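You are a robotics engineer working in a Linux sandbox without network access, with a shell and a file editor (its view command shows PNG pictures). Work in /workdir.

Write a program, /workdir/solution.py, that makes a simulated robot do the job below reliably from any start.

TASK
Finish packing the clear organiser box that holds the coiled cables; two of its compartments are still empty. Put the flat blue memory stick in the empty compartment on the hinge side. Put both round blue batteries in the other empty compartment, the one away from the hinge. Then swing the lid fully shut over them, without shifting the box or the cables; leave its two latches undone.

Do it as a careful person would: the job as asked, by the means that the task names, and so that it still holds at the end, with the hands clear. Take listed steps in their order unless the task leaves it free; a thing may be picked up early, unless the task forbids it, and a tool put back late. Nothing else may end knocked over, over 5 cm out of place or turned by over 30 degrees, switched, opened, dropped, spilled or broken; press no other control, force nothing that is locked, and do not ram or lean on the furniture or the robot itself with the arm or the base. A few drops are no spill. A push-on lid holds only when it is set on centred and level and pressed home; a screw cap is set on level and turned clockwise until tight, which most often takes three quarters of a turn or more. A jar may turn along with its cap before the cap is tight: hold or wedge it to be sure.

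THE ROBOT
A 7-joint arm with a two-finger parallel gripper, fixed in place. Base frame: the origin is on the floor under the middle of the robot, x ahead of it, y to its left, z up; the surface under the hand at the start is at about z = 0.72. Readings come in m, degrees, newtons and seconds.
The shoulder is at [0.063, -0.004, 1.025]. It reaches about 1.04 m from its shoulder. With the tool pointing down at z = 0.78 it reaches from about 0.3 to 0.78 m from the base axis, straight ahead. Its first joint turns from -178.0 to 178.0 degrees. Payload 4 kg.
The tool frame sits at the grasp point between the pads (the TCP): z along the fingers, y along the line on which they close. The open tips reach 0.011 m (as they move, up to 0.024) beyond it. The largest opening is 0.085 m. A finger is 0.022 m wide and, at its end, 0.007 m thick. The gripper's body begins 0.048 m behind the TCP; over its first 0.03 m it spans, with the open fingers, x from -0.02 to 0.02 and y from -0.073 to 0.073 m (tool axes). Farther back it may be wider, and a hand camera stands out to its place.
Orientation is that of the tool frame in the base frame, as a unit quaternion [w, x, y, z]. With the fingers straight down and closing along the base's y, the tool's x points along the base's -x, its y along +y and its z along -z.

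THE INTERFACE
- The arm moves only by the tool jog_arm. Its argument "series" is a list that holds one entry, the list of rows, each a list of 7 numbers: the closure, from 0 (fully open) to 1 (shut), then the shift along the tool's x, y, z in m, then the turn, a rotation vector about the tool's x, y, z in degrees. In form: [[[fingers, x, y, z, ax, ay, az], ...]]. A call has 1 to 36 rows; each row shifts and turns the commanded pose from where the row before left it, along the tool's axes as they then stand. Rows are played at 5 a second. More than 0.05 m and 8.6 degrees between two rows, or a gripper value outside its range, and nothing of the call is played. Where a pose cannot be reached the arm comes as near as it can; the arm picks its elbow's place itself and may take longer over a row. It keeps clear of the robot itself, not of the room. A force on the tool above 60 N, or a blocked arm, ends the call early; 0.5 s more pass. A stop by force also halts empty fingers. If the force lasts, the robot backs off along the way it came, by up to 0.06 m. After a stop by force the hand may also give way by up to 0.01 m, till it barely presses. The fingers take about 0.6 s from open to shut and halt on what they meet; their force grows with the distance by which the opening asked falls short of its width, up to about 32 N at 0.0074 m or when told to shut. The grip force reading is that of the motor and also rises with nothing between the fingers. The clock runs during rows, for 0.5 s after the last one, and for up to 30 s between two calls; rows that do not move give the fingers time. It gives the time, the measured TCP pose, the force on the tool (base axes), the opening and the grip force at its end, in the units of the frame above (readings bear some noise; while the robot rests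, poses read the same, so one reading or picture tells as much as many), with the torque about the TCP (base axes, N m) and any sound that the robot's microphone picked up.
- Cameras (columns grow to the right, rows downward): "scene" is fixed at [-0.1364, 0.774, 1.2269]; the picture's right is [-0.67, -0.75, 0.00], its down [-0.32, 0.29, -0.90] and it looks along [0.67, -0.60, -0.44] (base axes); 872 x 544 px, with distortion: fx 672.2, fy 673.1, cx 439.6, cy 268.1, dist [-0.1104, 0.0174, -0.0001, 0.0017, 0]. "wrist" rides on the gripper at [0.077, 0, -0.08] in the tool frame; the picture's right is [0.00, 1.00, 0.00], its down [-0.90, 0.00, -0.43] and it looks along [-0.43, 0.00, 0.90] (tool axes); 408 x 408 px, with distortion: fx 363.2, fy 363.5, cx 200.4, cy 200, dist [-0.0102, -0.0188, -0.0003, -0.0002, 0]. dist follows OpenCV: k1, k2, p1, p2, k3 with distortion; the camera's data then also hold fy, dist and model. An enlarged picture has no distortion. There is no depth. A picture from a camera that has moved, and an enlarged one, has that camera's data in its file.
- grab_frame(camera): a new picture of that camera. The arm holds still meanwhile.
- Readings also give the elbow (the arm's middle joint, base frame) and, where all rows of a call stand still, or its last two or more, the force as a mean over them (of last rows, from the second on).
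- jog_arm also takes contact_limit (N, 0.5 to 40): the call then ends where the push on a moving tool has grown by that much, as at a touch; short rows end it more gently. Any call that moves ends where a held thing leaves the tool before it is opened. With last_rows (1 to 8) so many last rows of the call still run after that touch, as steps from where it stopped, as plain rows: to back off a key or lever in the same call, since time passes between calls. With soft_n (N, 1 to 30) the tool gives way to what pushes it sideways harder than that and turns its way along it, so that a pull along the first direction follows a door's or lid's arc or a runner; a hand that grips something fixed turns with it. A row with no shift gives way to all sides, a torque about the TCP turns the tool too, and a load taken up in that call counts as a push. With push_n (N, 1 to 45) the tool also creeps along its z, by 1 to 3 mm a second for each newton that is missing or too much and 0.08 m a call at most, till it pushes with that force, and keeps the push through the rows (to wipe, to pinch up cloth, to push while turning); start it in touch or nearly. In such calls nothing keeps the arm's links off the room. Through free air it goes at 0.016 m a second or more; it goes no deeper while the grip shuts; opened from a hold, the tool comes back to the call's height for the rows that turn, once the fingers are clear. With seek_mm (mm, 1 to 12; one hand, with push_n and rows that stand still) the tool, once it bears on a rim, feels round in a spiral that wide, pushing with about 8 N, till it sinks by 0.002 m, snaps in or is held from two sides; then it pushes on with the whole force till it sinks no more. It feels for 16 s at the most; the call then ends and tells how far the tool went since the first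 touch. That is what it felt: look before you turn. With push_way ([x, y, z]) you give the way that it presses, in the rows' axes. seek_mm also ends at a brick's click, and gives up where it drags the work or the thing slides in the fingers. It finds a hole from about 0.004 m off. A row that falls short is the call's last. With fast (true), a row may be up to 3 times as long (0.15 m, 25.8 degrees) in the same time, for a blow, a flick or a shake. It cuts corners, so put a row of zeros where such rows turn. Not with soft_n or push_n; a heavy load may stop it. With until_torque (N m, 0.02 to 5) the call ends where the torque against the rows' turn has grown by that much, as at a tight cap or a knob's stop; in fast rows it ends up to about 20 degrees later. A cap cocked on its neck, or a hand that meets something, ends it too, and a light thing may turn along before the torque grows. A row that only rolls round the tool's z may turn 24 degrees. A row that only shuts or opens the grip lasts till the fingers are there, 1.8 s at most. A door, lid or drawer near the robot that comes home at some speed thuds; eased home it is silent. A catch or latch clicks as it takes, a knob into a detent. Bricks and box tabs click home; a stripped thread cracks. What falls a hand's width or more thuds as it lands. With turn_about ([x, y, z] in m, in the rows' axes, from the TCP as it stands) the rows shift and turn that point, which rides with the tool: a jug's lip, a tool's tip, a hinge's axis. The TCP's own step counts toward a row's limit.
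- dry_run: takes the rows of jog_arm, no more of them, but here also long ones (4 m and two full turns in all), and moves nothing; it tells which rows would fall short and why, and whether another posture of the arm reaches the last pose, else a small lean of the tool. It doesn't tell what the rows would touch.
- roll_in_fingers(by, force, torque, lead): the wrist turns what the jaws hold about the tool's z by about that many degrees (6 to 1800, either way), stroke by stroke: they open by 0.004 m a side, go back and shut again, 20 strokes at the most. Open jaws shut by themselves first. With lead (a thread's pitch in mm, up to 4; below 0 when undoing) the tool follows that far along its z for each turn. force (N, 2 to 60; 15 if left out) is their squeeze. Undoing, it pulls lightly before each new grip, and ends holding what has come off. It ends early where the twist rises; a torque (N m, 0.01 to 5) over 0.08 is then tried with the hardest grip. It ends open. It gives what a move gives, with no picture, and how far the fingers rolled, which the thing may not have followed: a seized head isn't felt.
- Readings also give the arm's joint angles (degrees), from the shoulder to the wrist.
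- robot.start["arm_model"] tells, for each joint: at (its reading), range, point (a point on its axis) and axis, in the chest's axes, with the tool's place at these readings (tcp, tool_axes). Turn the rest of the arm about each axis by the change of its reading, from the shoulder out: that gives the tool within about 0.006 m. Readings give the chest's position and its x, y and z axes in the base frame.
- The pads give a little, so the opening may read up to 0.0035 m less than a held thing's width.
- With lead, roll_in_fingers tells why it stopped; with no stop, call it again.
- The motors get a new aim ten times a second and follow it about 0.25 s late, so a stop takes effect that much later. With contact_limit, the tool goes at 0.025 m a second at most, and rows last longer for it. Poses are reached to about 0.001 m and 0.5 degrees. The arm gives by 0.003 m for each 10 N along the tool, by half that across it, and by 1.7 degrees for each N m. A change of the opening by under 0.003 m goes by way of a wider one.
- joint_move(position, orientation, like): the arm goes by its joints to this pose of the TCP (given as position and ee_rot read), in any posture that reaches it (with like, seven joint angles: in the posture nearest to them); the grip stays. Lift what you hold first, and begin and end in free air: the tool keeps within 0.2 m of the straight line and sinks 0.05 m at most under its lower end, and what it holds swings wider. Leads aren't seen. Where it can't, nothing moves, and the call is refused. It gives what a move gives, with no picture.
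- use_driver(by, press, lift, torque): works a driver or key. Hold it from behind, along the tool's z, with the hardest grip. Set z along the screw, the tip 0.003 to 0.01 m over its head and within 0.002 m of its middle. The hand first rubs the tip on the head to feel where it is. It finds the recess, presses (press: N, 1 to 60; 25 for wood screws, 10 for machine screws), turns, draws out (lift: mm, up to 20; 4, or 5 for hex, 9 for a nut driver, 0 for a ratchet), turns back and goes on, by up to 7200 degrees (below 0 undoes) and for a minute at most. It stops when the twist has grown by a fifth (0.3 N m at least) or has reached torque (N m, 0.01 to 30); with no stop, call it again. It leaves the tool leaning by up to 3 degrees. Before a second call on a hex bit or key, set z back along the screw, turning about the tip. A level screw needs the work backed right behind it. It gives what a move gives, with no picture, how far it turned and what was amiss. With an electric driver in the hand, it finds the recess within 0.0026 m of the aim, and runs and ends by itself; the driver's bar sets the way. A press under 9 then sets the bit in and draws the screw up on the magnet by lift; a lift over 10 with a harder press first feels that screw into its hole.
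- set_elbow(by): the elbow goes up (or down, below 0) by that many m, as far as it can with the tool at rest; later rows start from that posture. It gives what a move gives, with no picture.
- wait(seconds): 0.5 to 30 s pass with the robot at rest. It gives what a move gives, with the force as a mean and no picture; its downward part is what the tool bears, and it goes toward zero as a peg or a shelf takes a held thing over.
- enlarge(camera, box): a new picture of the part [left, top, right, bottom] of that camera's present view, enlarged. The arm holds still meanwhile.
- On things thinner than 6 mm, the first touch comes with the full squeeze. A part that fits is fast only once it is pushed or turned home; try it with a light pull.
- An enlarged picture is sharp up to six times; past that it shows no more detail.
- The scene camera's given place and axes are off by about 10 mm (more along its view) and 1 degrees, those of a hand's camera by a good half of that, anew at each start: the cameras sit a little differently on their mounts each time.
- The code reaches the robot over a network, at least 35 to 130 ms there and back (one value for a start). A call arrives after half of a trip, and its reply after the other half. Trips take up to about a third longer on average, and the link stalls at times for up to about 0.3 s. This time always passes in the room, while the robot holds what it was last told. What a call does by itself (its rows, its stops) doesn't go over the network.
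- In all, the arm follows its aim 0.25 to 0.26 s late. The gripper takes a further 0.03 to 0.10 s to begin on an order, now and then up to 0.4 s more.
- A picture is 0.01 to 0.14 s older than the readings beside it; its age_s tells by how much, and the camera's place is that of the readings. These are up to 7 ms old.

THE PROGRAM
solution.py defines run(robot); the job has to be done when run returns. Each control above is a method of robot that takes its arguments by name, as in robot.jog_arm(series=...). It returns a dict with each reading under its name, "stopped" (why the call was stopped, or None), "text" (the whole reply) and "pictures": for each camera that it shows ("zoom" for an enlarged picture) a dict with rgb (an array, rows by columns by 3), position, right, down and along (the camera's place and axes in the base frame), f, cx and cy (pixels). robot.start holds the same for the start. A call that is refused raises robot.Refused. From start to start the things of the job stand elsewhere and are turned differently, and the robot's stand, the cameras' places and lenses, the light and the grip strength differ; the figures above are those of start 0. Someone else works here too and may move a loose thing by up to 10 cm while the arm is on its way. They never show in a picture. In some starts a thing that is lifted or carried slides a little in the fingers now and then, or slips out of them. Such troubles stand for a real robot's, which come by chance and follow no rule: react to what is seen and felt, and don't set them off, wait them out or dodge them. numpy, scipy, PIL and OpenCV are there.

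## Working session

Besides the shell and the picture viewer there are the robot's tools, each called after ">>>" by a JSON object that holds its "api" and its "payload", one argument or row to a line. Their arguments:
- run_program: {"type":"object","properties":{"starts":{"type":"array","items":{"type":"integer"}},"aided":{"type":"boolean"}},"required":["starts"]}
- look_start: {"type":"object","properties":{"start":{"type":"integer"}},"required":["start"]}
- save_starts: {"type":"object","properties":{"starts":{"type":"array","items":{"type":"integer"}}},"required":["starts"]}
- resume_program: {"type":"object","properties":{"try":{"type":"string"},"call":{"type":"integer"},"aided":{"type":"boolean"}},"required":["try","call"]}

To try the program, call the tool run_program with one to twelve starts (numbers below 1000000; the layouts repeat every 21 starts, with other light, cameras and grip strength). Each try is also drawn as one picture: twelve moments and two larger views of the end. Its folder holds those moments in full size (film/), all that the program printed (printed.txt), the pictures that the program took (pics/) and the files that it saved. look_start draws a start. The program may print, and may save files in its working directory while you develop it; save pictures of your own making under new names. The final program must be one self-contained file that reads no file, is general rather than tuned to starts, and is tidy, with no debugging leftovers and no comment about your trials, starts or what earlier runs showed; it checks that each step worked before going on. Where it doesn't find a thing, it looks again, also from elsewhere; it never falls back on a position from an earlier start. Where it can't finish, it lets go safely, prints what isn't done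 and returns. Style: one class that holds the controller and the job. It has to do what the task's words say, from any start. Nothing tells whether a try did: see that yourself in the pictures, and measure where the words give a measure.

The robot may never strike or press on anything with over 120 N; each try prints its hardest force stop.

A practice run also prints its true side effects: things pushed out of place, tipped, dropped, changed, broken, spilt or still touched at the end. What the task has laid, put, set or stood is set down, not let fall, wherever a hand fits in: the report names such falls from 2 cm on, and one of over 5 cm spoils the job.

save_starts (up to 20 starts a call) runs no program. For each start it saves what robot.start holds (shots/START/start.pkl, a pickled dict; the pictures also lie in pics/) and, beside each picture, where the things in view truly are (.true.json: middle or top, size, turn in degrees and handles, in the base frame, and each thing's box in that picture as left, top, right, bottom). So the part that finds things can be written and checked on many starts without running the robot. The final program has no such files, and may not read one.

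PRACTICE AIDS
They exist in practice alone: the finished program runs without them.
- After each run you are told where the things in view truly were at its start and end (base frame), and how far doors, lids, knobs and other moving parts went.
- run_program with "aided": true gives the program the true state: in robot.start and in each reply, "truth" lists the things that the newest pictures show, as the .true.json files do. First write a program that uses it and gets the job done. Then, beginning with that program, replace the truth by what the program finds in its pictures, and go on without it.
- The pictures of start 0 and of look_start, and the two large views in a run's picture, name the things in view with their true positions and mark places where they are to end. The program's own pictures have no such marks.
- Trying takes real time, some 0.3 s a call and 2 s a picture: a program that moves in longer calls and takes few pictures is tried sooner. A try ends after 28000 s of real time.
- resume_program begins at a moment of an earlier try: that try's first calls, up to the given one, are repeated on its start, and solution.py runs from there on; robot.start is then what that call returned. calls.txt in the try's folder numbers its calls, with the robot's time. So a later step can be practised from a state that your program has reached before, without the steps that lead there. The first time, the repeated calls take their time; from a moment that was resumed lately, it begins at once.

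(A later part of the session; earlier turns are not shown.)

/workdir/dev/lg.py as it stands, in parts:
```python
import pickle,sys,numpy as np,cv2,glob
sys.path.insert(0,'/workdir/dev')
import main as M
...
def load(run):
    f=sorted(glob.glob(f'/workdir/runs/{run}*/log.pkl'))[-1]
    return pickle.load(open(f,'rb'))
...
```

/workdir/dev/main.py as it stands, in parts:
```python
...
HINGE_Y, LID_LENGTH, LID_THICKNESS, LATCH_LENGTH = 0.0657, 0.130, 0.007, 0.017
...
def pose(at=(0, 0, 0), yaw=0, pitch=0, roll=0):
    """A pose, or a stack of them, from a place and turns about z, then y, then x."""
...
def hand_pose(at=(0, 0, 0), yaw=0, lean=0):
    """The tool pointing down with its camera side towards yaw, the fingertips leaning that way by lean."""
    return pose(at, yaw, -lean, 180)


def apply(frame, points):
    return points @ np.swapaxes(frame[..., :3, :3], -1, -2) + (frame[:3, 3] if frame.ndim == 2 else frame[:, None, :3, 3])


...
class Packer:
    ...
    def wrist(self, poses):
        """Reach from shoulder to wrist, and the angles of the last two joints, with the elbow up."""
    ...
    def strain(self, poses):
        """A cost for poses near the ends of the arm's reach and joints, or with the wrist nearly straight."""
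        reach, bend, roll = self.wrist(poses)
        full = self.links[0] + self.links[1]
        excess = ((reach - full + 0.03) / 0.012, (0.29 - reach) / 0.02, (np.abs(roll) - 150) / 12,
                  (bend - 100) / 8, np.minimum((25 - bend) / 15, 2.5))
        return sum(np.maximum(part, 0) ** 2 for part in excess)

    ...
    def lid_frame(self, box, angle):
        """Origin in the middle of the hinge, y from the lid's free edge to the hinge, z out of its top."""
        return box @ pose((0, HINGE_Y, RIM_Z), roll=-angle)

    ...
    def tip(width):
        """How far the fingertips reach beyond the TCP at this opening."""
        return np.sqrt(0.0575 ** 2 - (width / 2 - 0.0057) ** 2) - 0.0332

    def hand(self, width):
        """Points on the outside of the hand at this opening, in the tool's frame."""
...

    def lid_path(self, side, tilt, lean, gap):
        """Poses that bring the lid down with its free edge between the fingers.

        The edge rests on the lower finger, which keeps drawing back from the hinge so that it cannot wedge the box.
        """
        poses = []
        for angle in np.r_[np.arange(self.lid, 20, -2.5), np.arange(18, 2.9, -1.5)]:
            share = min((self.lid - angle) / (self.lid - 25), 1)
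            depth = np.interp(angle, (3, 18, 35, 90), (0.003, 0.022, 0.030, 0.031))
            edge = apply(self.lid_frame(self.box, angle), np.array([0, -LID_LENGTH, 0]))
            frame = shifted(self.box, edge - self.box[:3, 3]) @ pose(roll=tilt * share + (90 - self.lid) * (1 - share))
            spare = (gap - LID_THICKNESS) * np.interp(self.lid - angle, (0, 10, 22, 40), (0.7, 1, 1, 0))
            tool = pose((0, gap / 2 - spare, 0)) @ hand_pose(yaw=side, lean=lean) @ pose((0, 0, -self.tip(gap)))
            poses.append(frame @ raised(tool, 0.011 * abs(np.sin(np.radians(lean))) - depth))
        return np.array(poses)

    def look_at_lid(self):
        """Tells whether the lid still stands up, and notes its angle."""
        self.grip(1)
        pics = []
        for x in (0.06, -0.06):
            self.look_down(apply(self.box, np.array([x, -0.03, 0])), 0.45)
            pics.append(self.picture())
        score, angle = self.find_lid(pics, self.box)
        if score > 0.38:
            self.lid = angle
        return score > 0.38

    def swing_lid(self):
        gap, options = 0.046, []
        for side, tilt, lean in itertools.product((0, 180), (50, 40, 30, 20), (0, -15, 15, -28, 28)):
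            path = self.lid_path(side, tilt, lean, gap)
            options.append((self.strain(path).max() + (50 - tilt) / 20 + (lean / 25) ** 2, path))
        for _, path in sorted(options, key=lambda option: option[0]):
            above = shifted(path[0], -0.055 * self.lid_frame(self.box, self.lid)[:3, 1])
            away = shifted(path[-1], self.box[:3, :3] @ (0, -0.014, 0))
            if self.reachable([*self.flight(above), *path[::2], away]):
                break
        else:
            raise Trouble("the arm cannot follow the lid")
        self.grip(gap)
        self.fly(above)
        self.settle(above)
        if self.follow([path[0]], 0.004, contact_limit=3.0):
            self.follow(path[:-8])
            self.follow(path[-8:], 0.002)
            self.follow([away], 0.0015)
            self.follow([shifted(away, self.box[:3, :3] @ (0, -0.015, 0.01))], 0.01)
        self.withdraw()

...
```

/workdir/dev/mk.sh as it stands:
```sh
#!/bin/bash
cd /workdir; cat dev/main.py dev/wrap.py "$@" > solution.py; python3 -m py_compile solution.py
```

```bash
cd /workdir; grep -v MOVED runs/017*/dbg.txt | cut -c1-150
```

```text
[9] [0.8, 27.0, 126.6] [(87.7, [0.2, 0.594, 0.747])] [1.1, -0.3, -0.2]
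[10] [1.0, 12.0, 125.0] [(79.5, [0.2, 0.594, 0.747])] [0.9, -0.2, -0.2]
[11] [0.5, -1.7, 121.0] [(57.3, [0.2, 0.594, 0.747])] [0.9, -0.5, 0.4]
[12] [2.2, -10.2, 116.3] [(52.4, [0.2, 0.594, 0.747])] [-0.4, -0.7, 1.4]
[13] [0.4, -18.4, 109.2] [(47.4, [0.2, 0.594, 0.747])] [0.4, -0.3, 0.1]
[14] [-0.2, -17.4, 107.4] [(47.3, [0.2, 0.595, 0.747])] [0.4, 0.1, -0.4]
[15] [0.3, -16.0, 104.5] [(47.1, [0.2, 0.595, 0.747])] [-0.1, -0.9, -0.6]
[16] [0.9, -14.0, 100.7] [(47.0, [0.2, 0.595, 0.747])] [-0.7, 0.1, -0.3]
[17] [1.4, -17.1, 93.9] [(43.9, [0.2, 0.595, 0.747])] [-0.8, -0.1, 0.4]
[18] [0.9, -23.0, 86.1] [(39.2, [0.2, 0.595, 0.747])] [-0.2, -1.0, -0.7]
[19] [1.3, -29.1, 78.3] [(34.0, [0.201, 0.596, 0.747])] [0.2, -0.1, 0.9]
[20] [1.8, -35.9, 71.8] [(28.7, [0.2, 0.596, 0.747])] [0.9, -0.1, 0.0]
[21] [0.1, -41.6, 64.4] [(23.8, [0.2, 0.596, 0.747])] [0.0, -0.4, 0.3]
[22] [0.2, -46.0, 55.7] [(18.9, [0.2, 0.597, 0.747])] [0.0, -0.4, 0.3]
[23] [1.1, -50.5, 50.4] [(14.9, [0.2, 0.597, 0.747])] [-1.0, 0.3, -0.3]
[24] [1.2, -53.0, 48.8] [(13.1, [0.2, 0.597, 0.747])] [0.0, -0.8, 0.5]
[25] [0.0, -55.9, 43.9] [(9.5, [0.2, 0.597, 0.747])] [-1.1, -0.3, -0.1]
[26] [-0.7, -58.2, 38.8] [(6.1, [0.2, 0.597, 0.747])] [-0.9, -1.0, 0.0]
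[27] [-0.8, -60.8, 35.9] [(3.1, [0.2, 0.597, 0.747])] [-0.7, -0.3, 0.0]
[28] SOUND ['heard: thud']
[28] [-0.8, -63.0, 33.0] [(-0.0, [0.2, 0.597, 0.747])] [-1.2, 0.3, -0.3]
[32] SWUNG [27.9, 24.7, -32.1, 113.9, -31.8, 32.6, -26.8]
```

```bash
cd /workdir; python3 - <<'E'
s=open('dev/main.py').read()
a=s.index("    def lid_path("); b=s.index("    def look_at_lid")
s=s[:a]+'''    def lid_path(self, side, tilt, lean, gap):
        """Poses that bring the lid down with its free edge between the fingers.

        The edge rests on the lower finger, which lies as flat as the arm allows and keeps drawing back
        from the hinge, so that it does not wedge the box away.
        """
        ahead, slant = 14, np.radians(lean)
        angles = np.r_[np.arange(self.lid - ahead, 20, -3.0), np.arange(18, 2.9, -1.5)]
        depths = np.interp(angles, (3, 18, 55), (0.003, 0.017, min(0.031, 0.036 * np.cos(slant))))
        edges = apply(self.lid_frame(pose(), angles), np.array([[0, -LID_LENGTH, 0]]))[:, 0]
        frames = self.box @ pose(edges, roll=np.minimum(90 - ahead - angles, tilt))
        tool = pose((0, gap / 2, 0.011 * abs(np.sin(slant)))) @ hand_pose(yaw=side, lean=lean) @ pose((0, 0, -self.tip(gap)))
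        tool[0, 3] = 0.03 * tool[0, 2]
        return frames @ pose(depths[:, None] * (0, 0, -1)) @ tool

'''+s[b:]
s=s.replace("(50, 40, 30, 20), (0, -15, 15, -28, 28)","(60, 50, 40, 30, 20), (0, -16, 16, -32, 32)")
s=s.replace("(50 - tilt) / 20 + (lean / 25) ** 2","(60 - tilt) / 10 + (lean / 40) ** 2")
open('dev/main.py','w').write(s)
E
cat > dev/lay.py <<'E'
import sys,json,glob; sys.path.insert(0,'/workdir/dev')
from lg import *
class R: pass
def layout(i):
    st=pickle.load(open(f'/workdir/shots/{i}/start.pkl','rb')); r=R(); r.start=st; p=Packer(r)
    T=sum((json.load(open(f)) if isinstance(json.load(open(f)),list) else json.load(open(f))['things'] for f in glob.glob(f'/workdir/shots/{i}/pics/*.true.json')),[])
    c=[t for t in T if 'back right comp' in t['name']][0]
    p.box=pose([*c['top'][:2],.72],c['yaw'])@pose((-.0668,-.0314,0)); p.lid=88.; p.column=.0668
    return p,T
E
python3 - <<'E'
import sys; sys.path.insert(0,'/workdir/dev')
from lay import *
for i in range(20):
    try: p,T=layout(i)
    except Exception as e: print(i,repr(e)); continue
    out=[]
    for leans in ((0,-16,16,-32,32),(0,-16,16,-32,32,-45,45)):
        o=[]
        for side,tilt,lean in itertools.product((0,180),(60,50,40,30,20),leans):
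            path=p.lid_path(side,tilt,lean,.046); w=p.wrist(path[-1])
            o.append((round(p.strain(path).max()+(60-tilt)/10+(lean/40)**2,2),side,tilt,lean,round(w[0],3),round(w[1]),round(w[2]),round(apply(path,p.hand(.046))[...,2].min(),3)))
        out.append([float(x) for x in min(o)])
    print(i,p.box[:2,3].round(3),*out)
E
```

```text
0 [0.344 0.526] [1.64, 180.0, 50.0, -32.0, 0.448, 57.0, -46.0, 0.747] [1.64, 180.0, 50.0, -32.0, 0.448, 57.0, -46.0, 0.747]
1 [0.161 0.516] [2.64, 0.0, 40.0, -32.0, 0.382, 49.0, 44.0, 0.747] [1.27, 0.0, 60.0, -45.0, 0.415, 70.0, 65.0, 0.743]
2 [0.516 0.402] [0.16, 180.0, 60.0, -16.0, 0.504, 65.0, -55.0, 0.746] [0.16, 180.0, 60.0, -16.0, 0.504, 65.0, -55.0, 0.746]
3 [0.2   0.428] [0.64, 0.0, 60.0, -32.0, 0.334, 63.0, 84.0, 0.746] [0.64, 0.0, 60.0, -32.0, 0.334, 63.0, 84.0, 0.746]
4 [0.017 0.515] [3.64, 180.0, 30.0, -32.0, 0.38, 43.0, -27.0, 0.748] [1.27, 180.0, 60.0, -45.0, 0.374, 69.0, -73.0, 0.743]
5 [0.056 0.565] [3.64, 0.0, 30.0, -32.0, 0.405, 40.0, 21.0, 0.748] [3.27, 0.0, 40.0, -45.0, 0.419, 57.0, 36.0, 0.747]
6 [0.2   0.496] [1.64, 0.0, 50.0, -32.0, 0.375, 57.0, 61.0, 0.747] [1.27, 0.0, 60.0, -45.0, 0.433, 71.0, 62.0, 0.743]
7 [0.15  0.567] [2.64, 0.0, 40.0, -32.0, 0.415, 48.0, 37.0, 0.747] [1.27, 0.0, 60.0, -45.0, 0.441, 70.0, 60.0, 0.743]
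8 [0.2   0.529] [1.64, 0.0, 50.0, -32.0, 0.396, 57.0, 56.0, 0.747] [1.27, 0.0, 60.0, -45.0, 0.452, 71.0, 58.0, 0.743]
9 [0.292 0.565] [2.16, 0.0, 40.0, -16.0, 0.44, 39.0, 37.0, 0.747] [2.16, 0.0, 40.0, -16.0, 0.44, 39.0, 37.0, 0.747]
10 [0.284 0.515] [0.64, 0.0, 60.0, -32.0, 0.444, 66.0, 61.0, 0.746] [0.64, 0.0, 60.0, -32.0, 0.444, 66.0, 61.0, 0.746]
11 [0.2  0.61] [3.16, 0.0, 30.0, -16.0, 0.461, 30.0, 7.0, 0.748] [3.16, 0.0, 30.0, -16.0, 0.461, 30.0, 7.0, 0.748]
12 [0.145 0.515] [2.64, 0.0, 40.0, -32.0, 0.371, 49.0, 46.0, 0.747] [1.27, 0.0, 60.0, -45.0, 0.403, 69.0, 67.0, 0.743]
13 [0.311 0.566] [2.16, 0.0, 40.0, -16.0, 0.455, 40.0, 33.0, 0.747] [2.16, 0.0, 40.0, -16.0, 0.455, 40.0, 33.0, 0.747]
14 [0.15  0.577] [2.64, 0.0, 40.0, -32.0, 0.423, 48.0, 35.0, 0.747] [1.27, 0.0, 60.0, -45.0, 0.448, 70.0, 59.0, 0.743]
15 [0.058 0.565] [3.64, 0.0, 30.0, -32.0, 0.406, 40.0, 21.0, 0.748] [3.27, 0.0, 40.0, -45.0, 0.42, 57.0, 36.0, 0.747]
16 [0.078 0.566] [3.64, 0.0, 30.0, -32.0, 0.415, 41.0, 19.0, 0.748] [3.27, 0.0, 40.0, -45.0, 0.431, 58.0, 34.0, 0.747]
17 [0.128 0.566] [3.64, 0.0, 30.0, -32.0, 0.437, 44.0, 15.0, 0.748] [1.27, 0.0, 60.0, -45.0, 0.426, 69.0, 63.0, 0.743]
18 [0.183 0.566] [2.64, 0.0, 40.0, -32.0, 0.434, 50.0, 33.0, 0.747] [1.27, 0.0, 60.0, -45.0, 0.463, 71.0, 56.0, 0.743]
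19 [0.06  0.565] [3.64, 0.0, 30.0, -32.0, 0.407, 40.0, 20.0, 0.748] [3.27, 0.0, 40.0, -45.0, 0.421, 57.0, 36.0, 0.747]
```

```bash
cd /workdir && wc -l dev/main.py && sed -n 1,400p dev/main.py
```

```text
1083 dev/main.py
"""Pack a memory stick and two batteries into the clear organiser box, then ease its lid shut.

Poses are 4 x 4 matrices; lengths are in metres and angles in degrees.
Box frame: origin on the table under the middle of the box, x along the hinge, y towards the hinge.
Thing frame: origin in the middle of the thing, x towards its metal end, z up.
"""
import itertools
from collections import namedtuple

import cv2
import numpy as np
from scipy.ndimage import gaussian_filter1d, map_coordinates
from scipy.optimize import least_squares
from scipy.spatial.transform import Rotation

TABLE_Z = 0.72
CRUISE = 0.215                                     # height of the TCP over the table that clears the open lid
CAMERA = np.array([0.077, 0, -0.08])               # the hand camera's place and direction in the tool's frame
GAZE = np.array([-0.431, 0, 0.902])

RIM_X, RIM_Y, RIM_Z = 0.1006, 0.0631, 0.027        # middle lines of the box's rim
WEB_X, WEB_Z = 0.0338, 0.026                       # top of its dividers
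FOOT_X, FOOT_Y, FOOT_Z = 0.0884, 0.0509, 0.001     # the thin ridge in its floor
FLOOR_Z = 0.002
COLUMNS = (-0.0668, 0.0, 0.0668)                   # middles of the compartments
ROWS = {"stick": 0.0314, "battery": -0.0314}
CELL_X, CELL_Y = 0.0315, 0.030                     # half of a compartment's free width
HINGE_Y, LID_LENGTH, LID_THICKNESS, LATCH_LENGTH = 0.0657, 0.130, 0.007, 0.017

Shape = namedtuple("Shape", "length width height bevel metal")
SHAPES = {"stick": Shape(0.058, 0.018, 0.009, 0.003, 0.0135),
          "battery": Shape(0.050, 0.0143, 0.0143, 0.00715, 0.0115)}
Thing = namedtuple("Thing", "kind pose")
Hold = namedtuple("Hold", "kind pose width offset")
DIRECTIONS = np.stack([np.cos(np.arange(36) * np.pi / 18), np.sin(np.arange(36) * np.pi / 18)])


class Trouble(Exception):
    """The job cannot go on."""


def pose(at=(0, 0, 0), yaw=0, pitch=0, roll=0):
    """A pose, or a stack of them, from a place and turns about z, then y, then x."""
    angles = np.stack(np.broadcast_arrays(yaw, pitch, roll), -1)
    spin = Rotation.from_euler("ZYX", angles, degrees=True).as_matrix()
    result = np.zeros(np.broadcast_shapes(spin.shape[:-2], np.shape(at)[:-1]) + (4, 4))
    result[..., :3, :3], result[..., :3, 3], result[..., 3, 3] = spin, at, 1
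    return result


def hand_pose(at=(0, 0, 0), yaw=0, lean=0):
    """The tool pointing down with its camera side towards yaw, the fingertips leaning that way by lean."""
    return pose(at, yaw, -lean, 180)


def apply(frame, points):
    return points @ np.swapaxes(frame[..., :3, :3], -1, -2) + (frame[:3, 3] if frame.ndim == 2 else frame[:, None, :3, 3])


def shifted(frame, by):
    return pose(by) @ frame


def raised(frame, height):
    return shifted(frame, (0, 0, height))


def angle_between(first, second):
    return np.degrees(Rotation.from_matrix(first[:3, :3].T @ second[:3, :3]).magnitude())


def softened(errors):
    """Errors rescaled so that, when squared, large ones count only in proportion."""
    return np.sign(errors) * np.sqrt(2 * np.hypot(1, errors) - 2)


def shortfall(gaps, wanted, unit):
    """A cost that grows with the square of the worst lack of clearance along the last axis."""
    return ((np.maximum(wanted - gaps, 0) / unit) ** 8).sum(-1) ** 0.25


class Packer:
    def __init__(self, robot):
        self.robot = robot
        self.take(robot.start)
        self.closure = 0.0
        self.mount = np.zeros(6)      # error of the hand camera's stated place and turn
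        self.table = TABLE_Z
        self.box = None
        self.lid = 90.0
        self.column = None
        self.spots = []               # places where something blue was seen
        self.packed = {"stick": [], "battery": []}
        self.held = None
        model = robot.start["arm_model"]
        joints = np.array(model["point"])
        self.shoulder = np.array(robot.start["chest position"]) + [*joints[0, :2], joints[1, 2]]
        self.links = np.linalg.norm(np.diff([joints[1], joints[3], joints[5], model["tcp"]], axis=0), axis=1)

    # ------------------------------------------------------------------ moving the arm

    def take(self, reply):
        self.reading = reply
        self.tool = pose(reply["position"])
        self.tool[:3, :3] = Rotation.from_quat(np.roll(reply["ee_rot"], -1)).as_matrix()
        return reply

    def rows(self, poses, step, turn):
        rows, here = [], self.tool
        for goal in poses:
            move = np.linalg.inv(here) @ goal
            spin = Rotation.from_matrix(move[:3, :3]).as_rotvec(degrees=True)
            count = int(np.ceil(max(np.linalg.norm(move[:3, 3]) / step, np.linalg.norm(spin) / turn, 1)))
            for index in range(count):
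                shift = Rotation.from_rotvec(-spin * index / count, degrees=True).apply(move[:3, 3] / count)
                rows.append([self.closure, *map(float, shift), *map(float, spin / count)])
            here = goal
        return rows

    def follow(self, poses, step=0.04, turn=8.0, rest=0, **options):
        """Moves through the poses; tells whether it got to the end without a stop."""
        rows = self.rows(poses, step, turn) + [[self.closure] + [0.0] * 6] * rest
        for first in range(0, len(rows), 36):
            if self.take(self.robot.jog_arm(series=[rows[first:first + 36]], **options))["stopped"]:
                return False
        return True

    def settle(self, goal):
        for _ in range(3):
            if np.linalg.norm(goal[:3, 3] - self.tool[:3, 3]) < 0.0007:
                break
            self.follow([goal], 0.005, rest=1)

    def lower(self, goal, step=0.002, limit=3.0):
        """Goes to the goal in short stages, each from the measured pose; tells whether it touched something."""
        start = self.tool[:3, 3] - goal[:3, 3]
        stages = int(np.ceil(max(abs(start[2]) / (5 * step), 1)))
        return not all(self.follow([raised(goal, start[2] * (1 - stage / stages))], step, contact_limit=limit)
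                       for stage in range(1, stages + 1))

    def grip(self, width):
        self.closure = float(np.clip(1 - width / 0.0852, 0, 1))
        self.follow([], rest=1)

    def wrist(self, poses):
        """Reach from shoulder to wrist, and the angles of the last two joints, with the elbow up."""
        upper, fore, hand = self.links
        side, along = poses[..., :3, 0], poses[..., :3, 2]
        arm = poses[..., :3, 3] - hand * along - self.shoulder
        reach = np.linalg.norm(arm, axis=-1)
        heading = np.arctan2(arm[..., 1], arm[..., 0])
        slope = np.arcsin(arm[..., 2] / reach) - np.arccos(np.clip((fore ** 2 + reach ** 2 - upper ** 2) / (2 * fore * reach), -1, 1))
        forearm = np.stack([np.cos(slope) * np.cos(heading), np.cos(slope) * np.sin(heading), np.sin(slope)], -1)
        axis = np.cross(forearm, along)
        sign = np.where(axis[..., 1] * np.cos(heading) >= axis[..., 0] * np.sin(heading), 1, -1)
        bend = sign * np.arctan2(np.linalg.norm(axis, axis=-1), (forearm * along).sum(-1))
        axis = axis * sign[..., None]
        roll = np.arctan2((side * axis).sum(-1), (side * np.cross(along, axis)).sum(-1))
        return reach, np.degrees(bend), np.degrees(roll)

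    def strain(self, poses):
        """A cost for poses near the ends of the arm's reach and joints, or with the wrist nearly straight."""
        reach, bend, roll = self.wrist(poses)
        full = self.links[0] + self.links[1]
        excess = ((reach - full + 0.03) / 0.012, (0.29 - reach) / 0.02, (np.abs(roll) - 150) / 12,
                  (bend - 100) / 8, np.minimum((25 - bend) / 15, 2.5))
        return sum(np.maximum(part, 0) ** 2 for part in excess)

    def attitude(self, frame, joint):
        """Heading from the shoulder, lean and roll of a pose; the roll is on the same turn as the last joint."""
        heading = np.degrees(np.arctan2(*(frame[:3, 3] - self.shoulder)[1::-1]))
        spin = (pose(yaw=-heading) @ frame)[:3, :3]
        axis = np.cross([0, 0, -1], spin[:, 2])
        lean = axis / max(np.linalg.norm(axis), 1e-9) * np.arccos(np.clip(-spin[2, 2], -1, 1))
        roll = np.degrees(np.arctan2(*Rotation.from_rotvec(-lean).apply(spin[:, 0])[1::-1]))
        return np.r_[lean, roll + 360 * np.round((joint - roll) / 360)]

    def sweep(self, start, goal, step=0.035, turn=7.0):
        """Poses on the straight line between two poses, rolling the way round that the last joint allows."""
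        joint = self.reading["joint angles"][6] if start is self.tool else self.wrist(start)[2]
        first, last = self.attitude(start, joint), self.attitude(goal, self.wrist(goal)[2])
        travel = goal[:3, 3] - start[:3, 3]
        swing = max(abs(last[3] - first[3]), angle_between(start, goal))
        share = np.linspace(0, 1, int(max(np.linalg.norm(travel) / step, swing / turn)) + 2)[1:, None]
        places, mix = start[:3, 3] + share * travel, first + share * (last - first)
        lean = pose(np.zeros_like(places))
        lean[:, :3, :3] = Rotation.from_rotvec(mix[:, :3]).as_matrix()
        heading = np.degrees(np.arctan2(places[:, 1] - self.shoulder[1], places[:, 0] - self.shoulder[0]))
        return pose(places, heading) @ lean @ hand_pose(yaw=mix[:, 3])

    def reachable(self, poses):
        chosen = [poses[index] for index in np.unique(np.linspace(0, len(poses) - 1, 36).round().astype(int))]
        try:
            return "fall short" not in self.robot.dry_run(series=[self.rows(chosen, 4.0, 360.0)])["text"]
        except self.robot.Refused:
            return False

    def cruising(self, frame):
        """The pose lifted clear of the open lid, and drawn in as far as the arm needs for that."""
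        frame = raised(frame, max(self.table + CRUISE - frame[2, 3], 0))
        arm = frame[:3, 3] - self.links[2] * frame[:3, 2] - self.shoulder
        spare = np.sqrt(max((self.links[0] + self.links[1] - 0.02) ** 2 - arm[2] ** 2, 0)) / np.hypot(*arm[:2])
        return shifted(frame, [*(arm[:2] * min(spare - 1, 0)), 0])

    def flight(self, goal):
        """The way of the empty hand to the goal: up, across over the lid, and down."""
        up, over = self.cruising(self.tool), self.cruising(goal)
        if self.tool[2, 3] < up[2, 3] - 0.003:
            return [up, *self.sweep(up, over), goal]
        return [*self.sweep(self.tool, over), goal]

    def fly(self, goal):
        if not self.follow(self.flight(goal), 0.049, 8.5, rest=2):
            raise Trouble("the arm was stopped on its way: " + self.reading["stopped"])
        if np.linalg.norm(goal[:3, 3] - self.tool[:3, 3]) > 0.015 or angle_between(goal, self.tool) > 4:
            self.unwind(goal)

    def unwind(self, goal):
        """Brings an arm that has run into a joint's end to the goal with its elbow up."""
        over = raised(self.cruising(goal), 0.06)
        _, bend, roll = self.wrist(over)
        heading = np.degrees(np.arctan2(*(over[:3, 3] - self.shoulder)[1::-1]))
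        self.follow([raised(self.tool, max(over[2, 3] - self.tool[2, 3], 0))])
        self.take(self.robot.joint_move(position=over[:3, 3].tolist(),
                                        orientation=np.roll(Rotation.from_matrix(over[:3, :3]).as_quat(), 1).tolist(),
                                        like=[float(angle) for angle in (heading, 35, 0, 85, 0, bend, roll)]))
        self.follow([self.cruising(goal), goal], rest=2)

    # ------------------------------------------------------------------ cameras

    def picture(self, part=None):
        """A picture of the hand camera, or of a part of its view, placed by the tool's own reading."""
        if part is None:
            pic = self.robot.grab_frame(camera="wrist")["pictures"]["wrist"]
        else:
            pic = self.robot.enlarge(camera="wrist", box=[int(edge) for edge in part])["pictures"]["zoom"]
        return dict(pic, position=apply(self.tool, CAMERA))

    def close_up(self, wide, points):
        """An enlarged picture of the part of the present view that holds the points."""
        pixels = self.project(wide, points)
        size = wide["rgb"].shape[0]
        half = np.clip(np.ptp(pixels, axis=0).max() / 2, size / 12, size / 2 - 4)
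        middle = np.clip((pixels.max(0) + pixels.min(0)) / 2, half, size - half)
        return self.picture([*(middle - half), *(middle + half)])

    def camera(self, pic):
        axes = np.column_stack([pic["right"], pic["down"], pic["along"]])
        if pic.get("fixed"):
            return pic["position"], axes
        return pic["position"] + axes @ self.mount[:3], axes @ Rotation.from_rotvec(self.mount[3:]).as_matrix()

    def project(self, pic, points):
        origin, axes = self.camera(pic)
        local = (points - origin) @ axes
        x, y = np.moveaxis(local[..., :2] / np.maximum(local[..., 2:], 1e-3), -1, 0)
        if "dist" in pic:
            k1, k2, p1, p2, _ = pic["dist"]
            r = np.minimum(x * x + y * y, 1.0)
            k = 1 + k1 * r + k2 * r * r
            x, y = x * k + 2 * p1 * x * y + p2 * (r + 2 * x * x), y * k + p1 * (r + 2 * y * y) + 2 * p2 * x * y
        return np.stack([pic["f"] * x + pic["cx"], pic.get("fy", pic["f"]) * y + pic["cy"]], -1)

    def on_plane(self, pic, pixels, height):
        origin, axes = self.camera(pic)
        flat = (np.reshape(pixels, (-1, 2)) - [pic["cx"], pic["cy"]]) / [pic["f"], pic.get("fy", pic["f"])]
        if "dist" in pic and len(flat):
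            flat = cv2.undistortPoints(flat[:, None], np.eye(3), np.array(pic["dist"], float))[:, 0]
        rays = np.column_stack([flat, np.ones(len(flat))]) @ axes.T
        return origin + rays * ((height - origin[2]) / np.minimum(rays[:, 2], -1e-3))[:, None]

    def sample(self, pic, image, points):
        """The image's values where the points show, and whether they are in view."""
        pixels = self.project(pic, points).astype(np.float32)
        grid = pixels.reshape(-1, pixels.shape[-2], 2)
        values = cv2.remap(image, grid[..., 0], grid[..., 1], cv2.INTER_LINEAR, borderMode=cv2.BORDER_REPLICATE)
        return values.reshape(pixels.shape[:-1]), np.all((pixels > 1) & (pixels < np.array(image.shape[::-1]) - 2), -1)

    def region(self, pic, points):
        mask = np.zeros(pic["rgb"].shape[:2], np.uint8)
        cv2.fillConvexPoly(mask, cv2.convexHull(self.project(pic, points).clip(-5000, 5000).round().astype(np.int32)), 1)
        return mask > 0

    @staticmethod
    def shade(pic):
        return np.log(pic["rgb"].astype(np.float32).mean(2) + 12)

    @staticmethod
    def corners(low, high):
        return np.array(list(itertools.product(*zip(low, high))))

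    @staticmethod
    def grid(reach, cell):
        ticks = np.arange(-reach, reach, cell)
        return np.stack([*np.meshgrid(ticks, ticks), np.zeros((len(ticks), len(ticks)))], -1)

    def viewpoint(self, target, distance, roll, lean):
        """The tool's pose from which the hand camera has the target in the middle of its picture."""
        frame = hand_pose(target, np.degrees(np.arctan2(*(target - self.shoulder)[1::-1])) + roll, lean)
        return frame @ pose(-CAMERA - distance * GAZE)

    def look_down(self, target, height=0.325):
        """Puts the hand camera straight over the target."""
        heading = np.degrees(np.arctan2(*(target - self.shoulder)[1::-1]))
        rolls, leans = np.array(list(itertools.product(range(-135, 136, 45), (25.5, 14.0)))).T
        options = hand_pose([*target[:2], self.table + height], heading + rolls, leans) @ pose(-CAMERA)
        cost = self.strain(options) + np.abs(rolls - self.reading["joint angles"][6]) / 400 + (leans < 20) * 0.3
        cost += shortfall(self.gaps(apply(options, self.hand(0.085)))[1], 0.03, 0.01)
        if cost.min() > 8:
            return False
        self.fly(options[np.argmin(cost)])
        return True

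    # ------------------------------------------------------------------ finding the box

    def match_box(self, pic, centre, reach, yaws, heights, cell):
        """Searches the picture for the grid of the box's rim and dividers; gives a score up to 1 and a pose."""
        shade, plane, gap = self.shade(pic), self.grid(reach, cell), max(2, round(0.003 / cell))
        best = (0.0, None)
        for height, yaw in itertools.product(heights, yaws):
            points = apply(pose([*centre[:2], self.table + RIM_Z + height], yaw), plane)
            top, seen = self.sample(pic, shade, points)
            score = 0
            for axis, half, places in ((0, RIM_X, (-RIM_Y, 0, RIM_Y)), (1, RIM_Y, (-RIM_X, -WEB_X, WEB_X, RIM_X))):
                smooth = gaussian_filter1d(top, 0.004 / cell, 1 - axis)
                ridge = np.tanh((smooth - (np.roll(smooth, gap, axis) + np.roll(smooth, -gap, axis)) / 2) / 0.08) * seen
                size = 2 * round(0.92 * half / cell) + 1
                line = cv2.blur(ridge, (1, size) if axis else (size, 1), borderType=cv2.BORDER_CONSTANT)
                line = np.sqrt(np.maximum(line, 0) + 0.01)
                line = (line + cv2.dilate(line, np.ones((1, 3) if axis else (3, 1)))) / 2
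                score = score + sum(np.roll(line, -round(place / cell), axis) for place in places) / 7
            at = np.unravel_index(np.argmax(score), score.shape)
            if score[at] > best[0]:
                best = (float(score[at]), pose(points[at] - [0, 0, RIM_Z], yaw))
        return best

    def find_lines(self, pic, box, window):
        """Points on the box's thin bright lines: their pixels, and rows of x, y, z, crossing axis and width."""
        lines = []
        for y, z, half, width in ((RIM_Y, RIM_Z, RIM_X, 0.0022), (0, WEB_Z, RIM_X, 0.0017), (FOOT_Y, FOOT_Z, FOOT_X, 0.0014)):
            lines += [(x, side, z, 1, width) for side in {-y, y} for x in np.linspace(0.012 - half, half - 0.012, 24)]
        for x, z, half, width in ((RIM_X, RIM_Z, RIM_Y, 0.0022), (WEB_X, WEB_Z, RIM_Y, 0.0017), (FOOT_X, FOOT_Z, FOOT_Y, 0.0014)):
            lines += [(side, y, z, 0, width) for side in (-x, x) for y in np.linspace(0.012 - half, half - 0.012, 16)]
        lines, step = np.array(lines), 0.0002
        across, along = np.eye(3)[lines[:, 3].astype(int)], np.eye(3)[1 - lines[:, 3].astype(int)]
        offsets = np.arange(-40, 41) * step
        local = (lines[:, None, None, :3] + across[:, None, None] * offsets[:, None, None]
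                 + along[:, None, None] * np.linspace(-0.0035, 0.0035, 9)[:, None])
        values, seen = self.sample(pic, self.shade(pic), apply(box, local))
        profile = gaussian_filter1d(values.mean(2), 1.5, 1)
        index, gap = np.arange(len(offsets)), np.round(lines[:, 4:] / step).astype(int)
        ridge = np.minimum(*(profile - np.take_along_axis(profile, np.clip(index + side * gap, 0, index[-1]), 1) for side in (-1, 1)))
        ridge = np.where(np.abs(offsets) <= window, ridge, -1)
        found = offsets[np.argmax(ridge, 1)]
        good = (ridge.max(1) > 0.035) & seen.all((1, 2)) & (np.abs(found) < window - step)
        return self.project(pic, apply(box, lines[:, :3] + across * found[:, None]))[good], lines[good]

    def line_errors(self, pic, pixels, lines, box):
        local = apply(np.linalg.inv(box), self.on_plane(pic, pixels, box[2, 3] + lines[:, 2]))
        return (local - lines[:, :3])[np.arange(len(lines)), lines[:, 3].astype(int)]

    def fit_box(self, pics, guesses, calibrate):
        """Fits the box's pose, and with calibrate the camera's mount too; gives it and the marks that agree."""
        start = shifted(guesses[0], (0, 0, self.table - guesses[0][2, 3]))
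        spread = np.array([0.02, 0.02, 0.002, 5] + [0.006, 0.006, 0.008, 0.012, 0.012, 0.012] * calibrate)
        state = np.r_[np.zeros(4), self.mount][:len(spread)] / spread

        def unpack(state):
            values = state * spread
            if calibrate:
                self.mount = values[4:]
            return start @ pose(values[:3], values[3])

        def misfit(state):
            box = unpack(state)
            return np.concatenate([self.line_errors(pic, *mark, box) for pic, mark in zip(pics, marks)])

        for window in (0.003, 0.002, 0.0014):
            marks = [self.find_lines(pic, guess, window) for pic, guess in zip(pics, guesses)]
            state = least_squares(lambda state: np.r_[softened(misfit(state) / 0.0004) / 4, state], state).x
            guesses = [unpack(state)] * len(pics)
        return guesses[0], np.concatenate([lines for _, lines in marks])[np.abs(misfit(state)) < 0.0005]

    def refresh_box(self, pic):
        """Corrects the box's pose from one picture; tells whether the box is still about where it was."""
        box, lines = self.fit_box([pic], [self.box], False)
        if min((lines[:, 3] == axis).sum() for axis in (0, 1)) < 14:
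            return False
        self.box = box
        return True

    def box_in_place(self, pic):
        """Tells whether a picture from any angle shows the box about where it was."""
        box, lines = self.fit_box([pic], [self.box], False)
        return min((lines[:, 3] == axis).sum() for axis in (0, 1)) >= 10

    def lid_frame(self, box, angle):
        """Origin in the middle of the hinge, y from the lid's free edge to the hinge, z out of its top."""
        return box @ pose((0, HINGE_Y, RIM_Z), roll=-angle)
```

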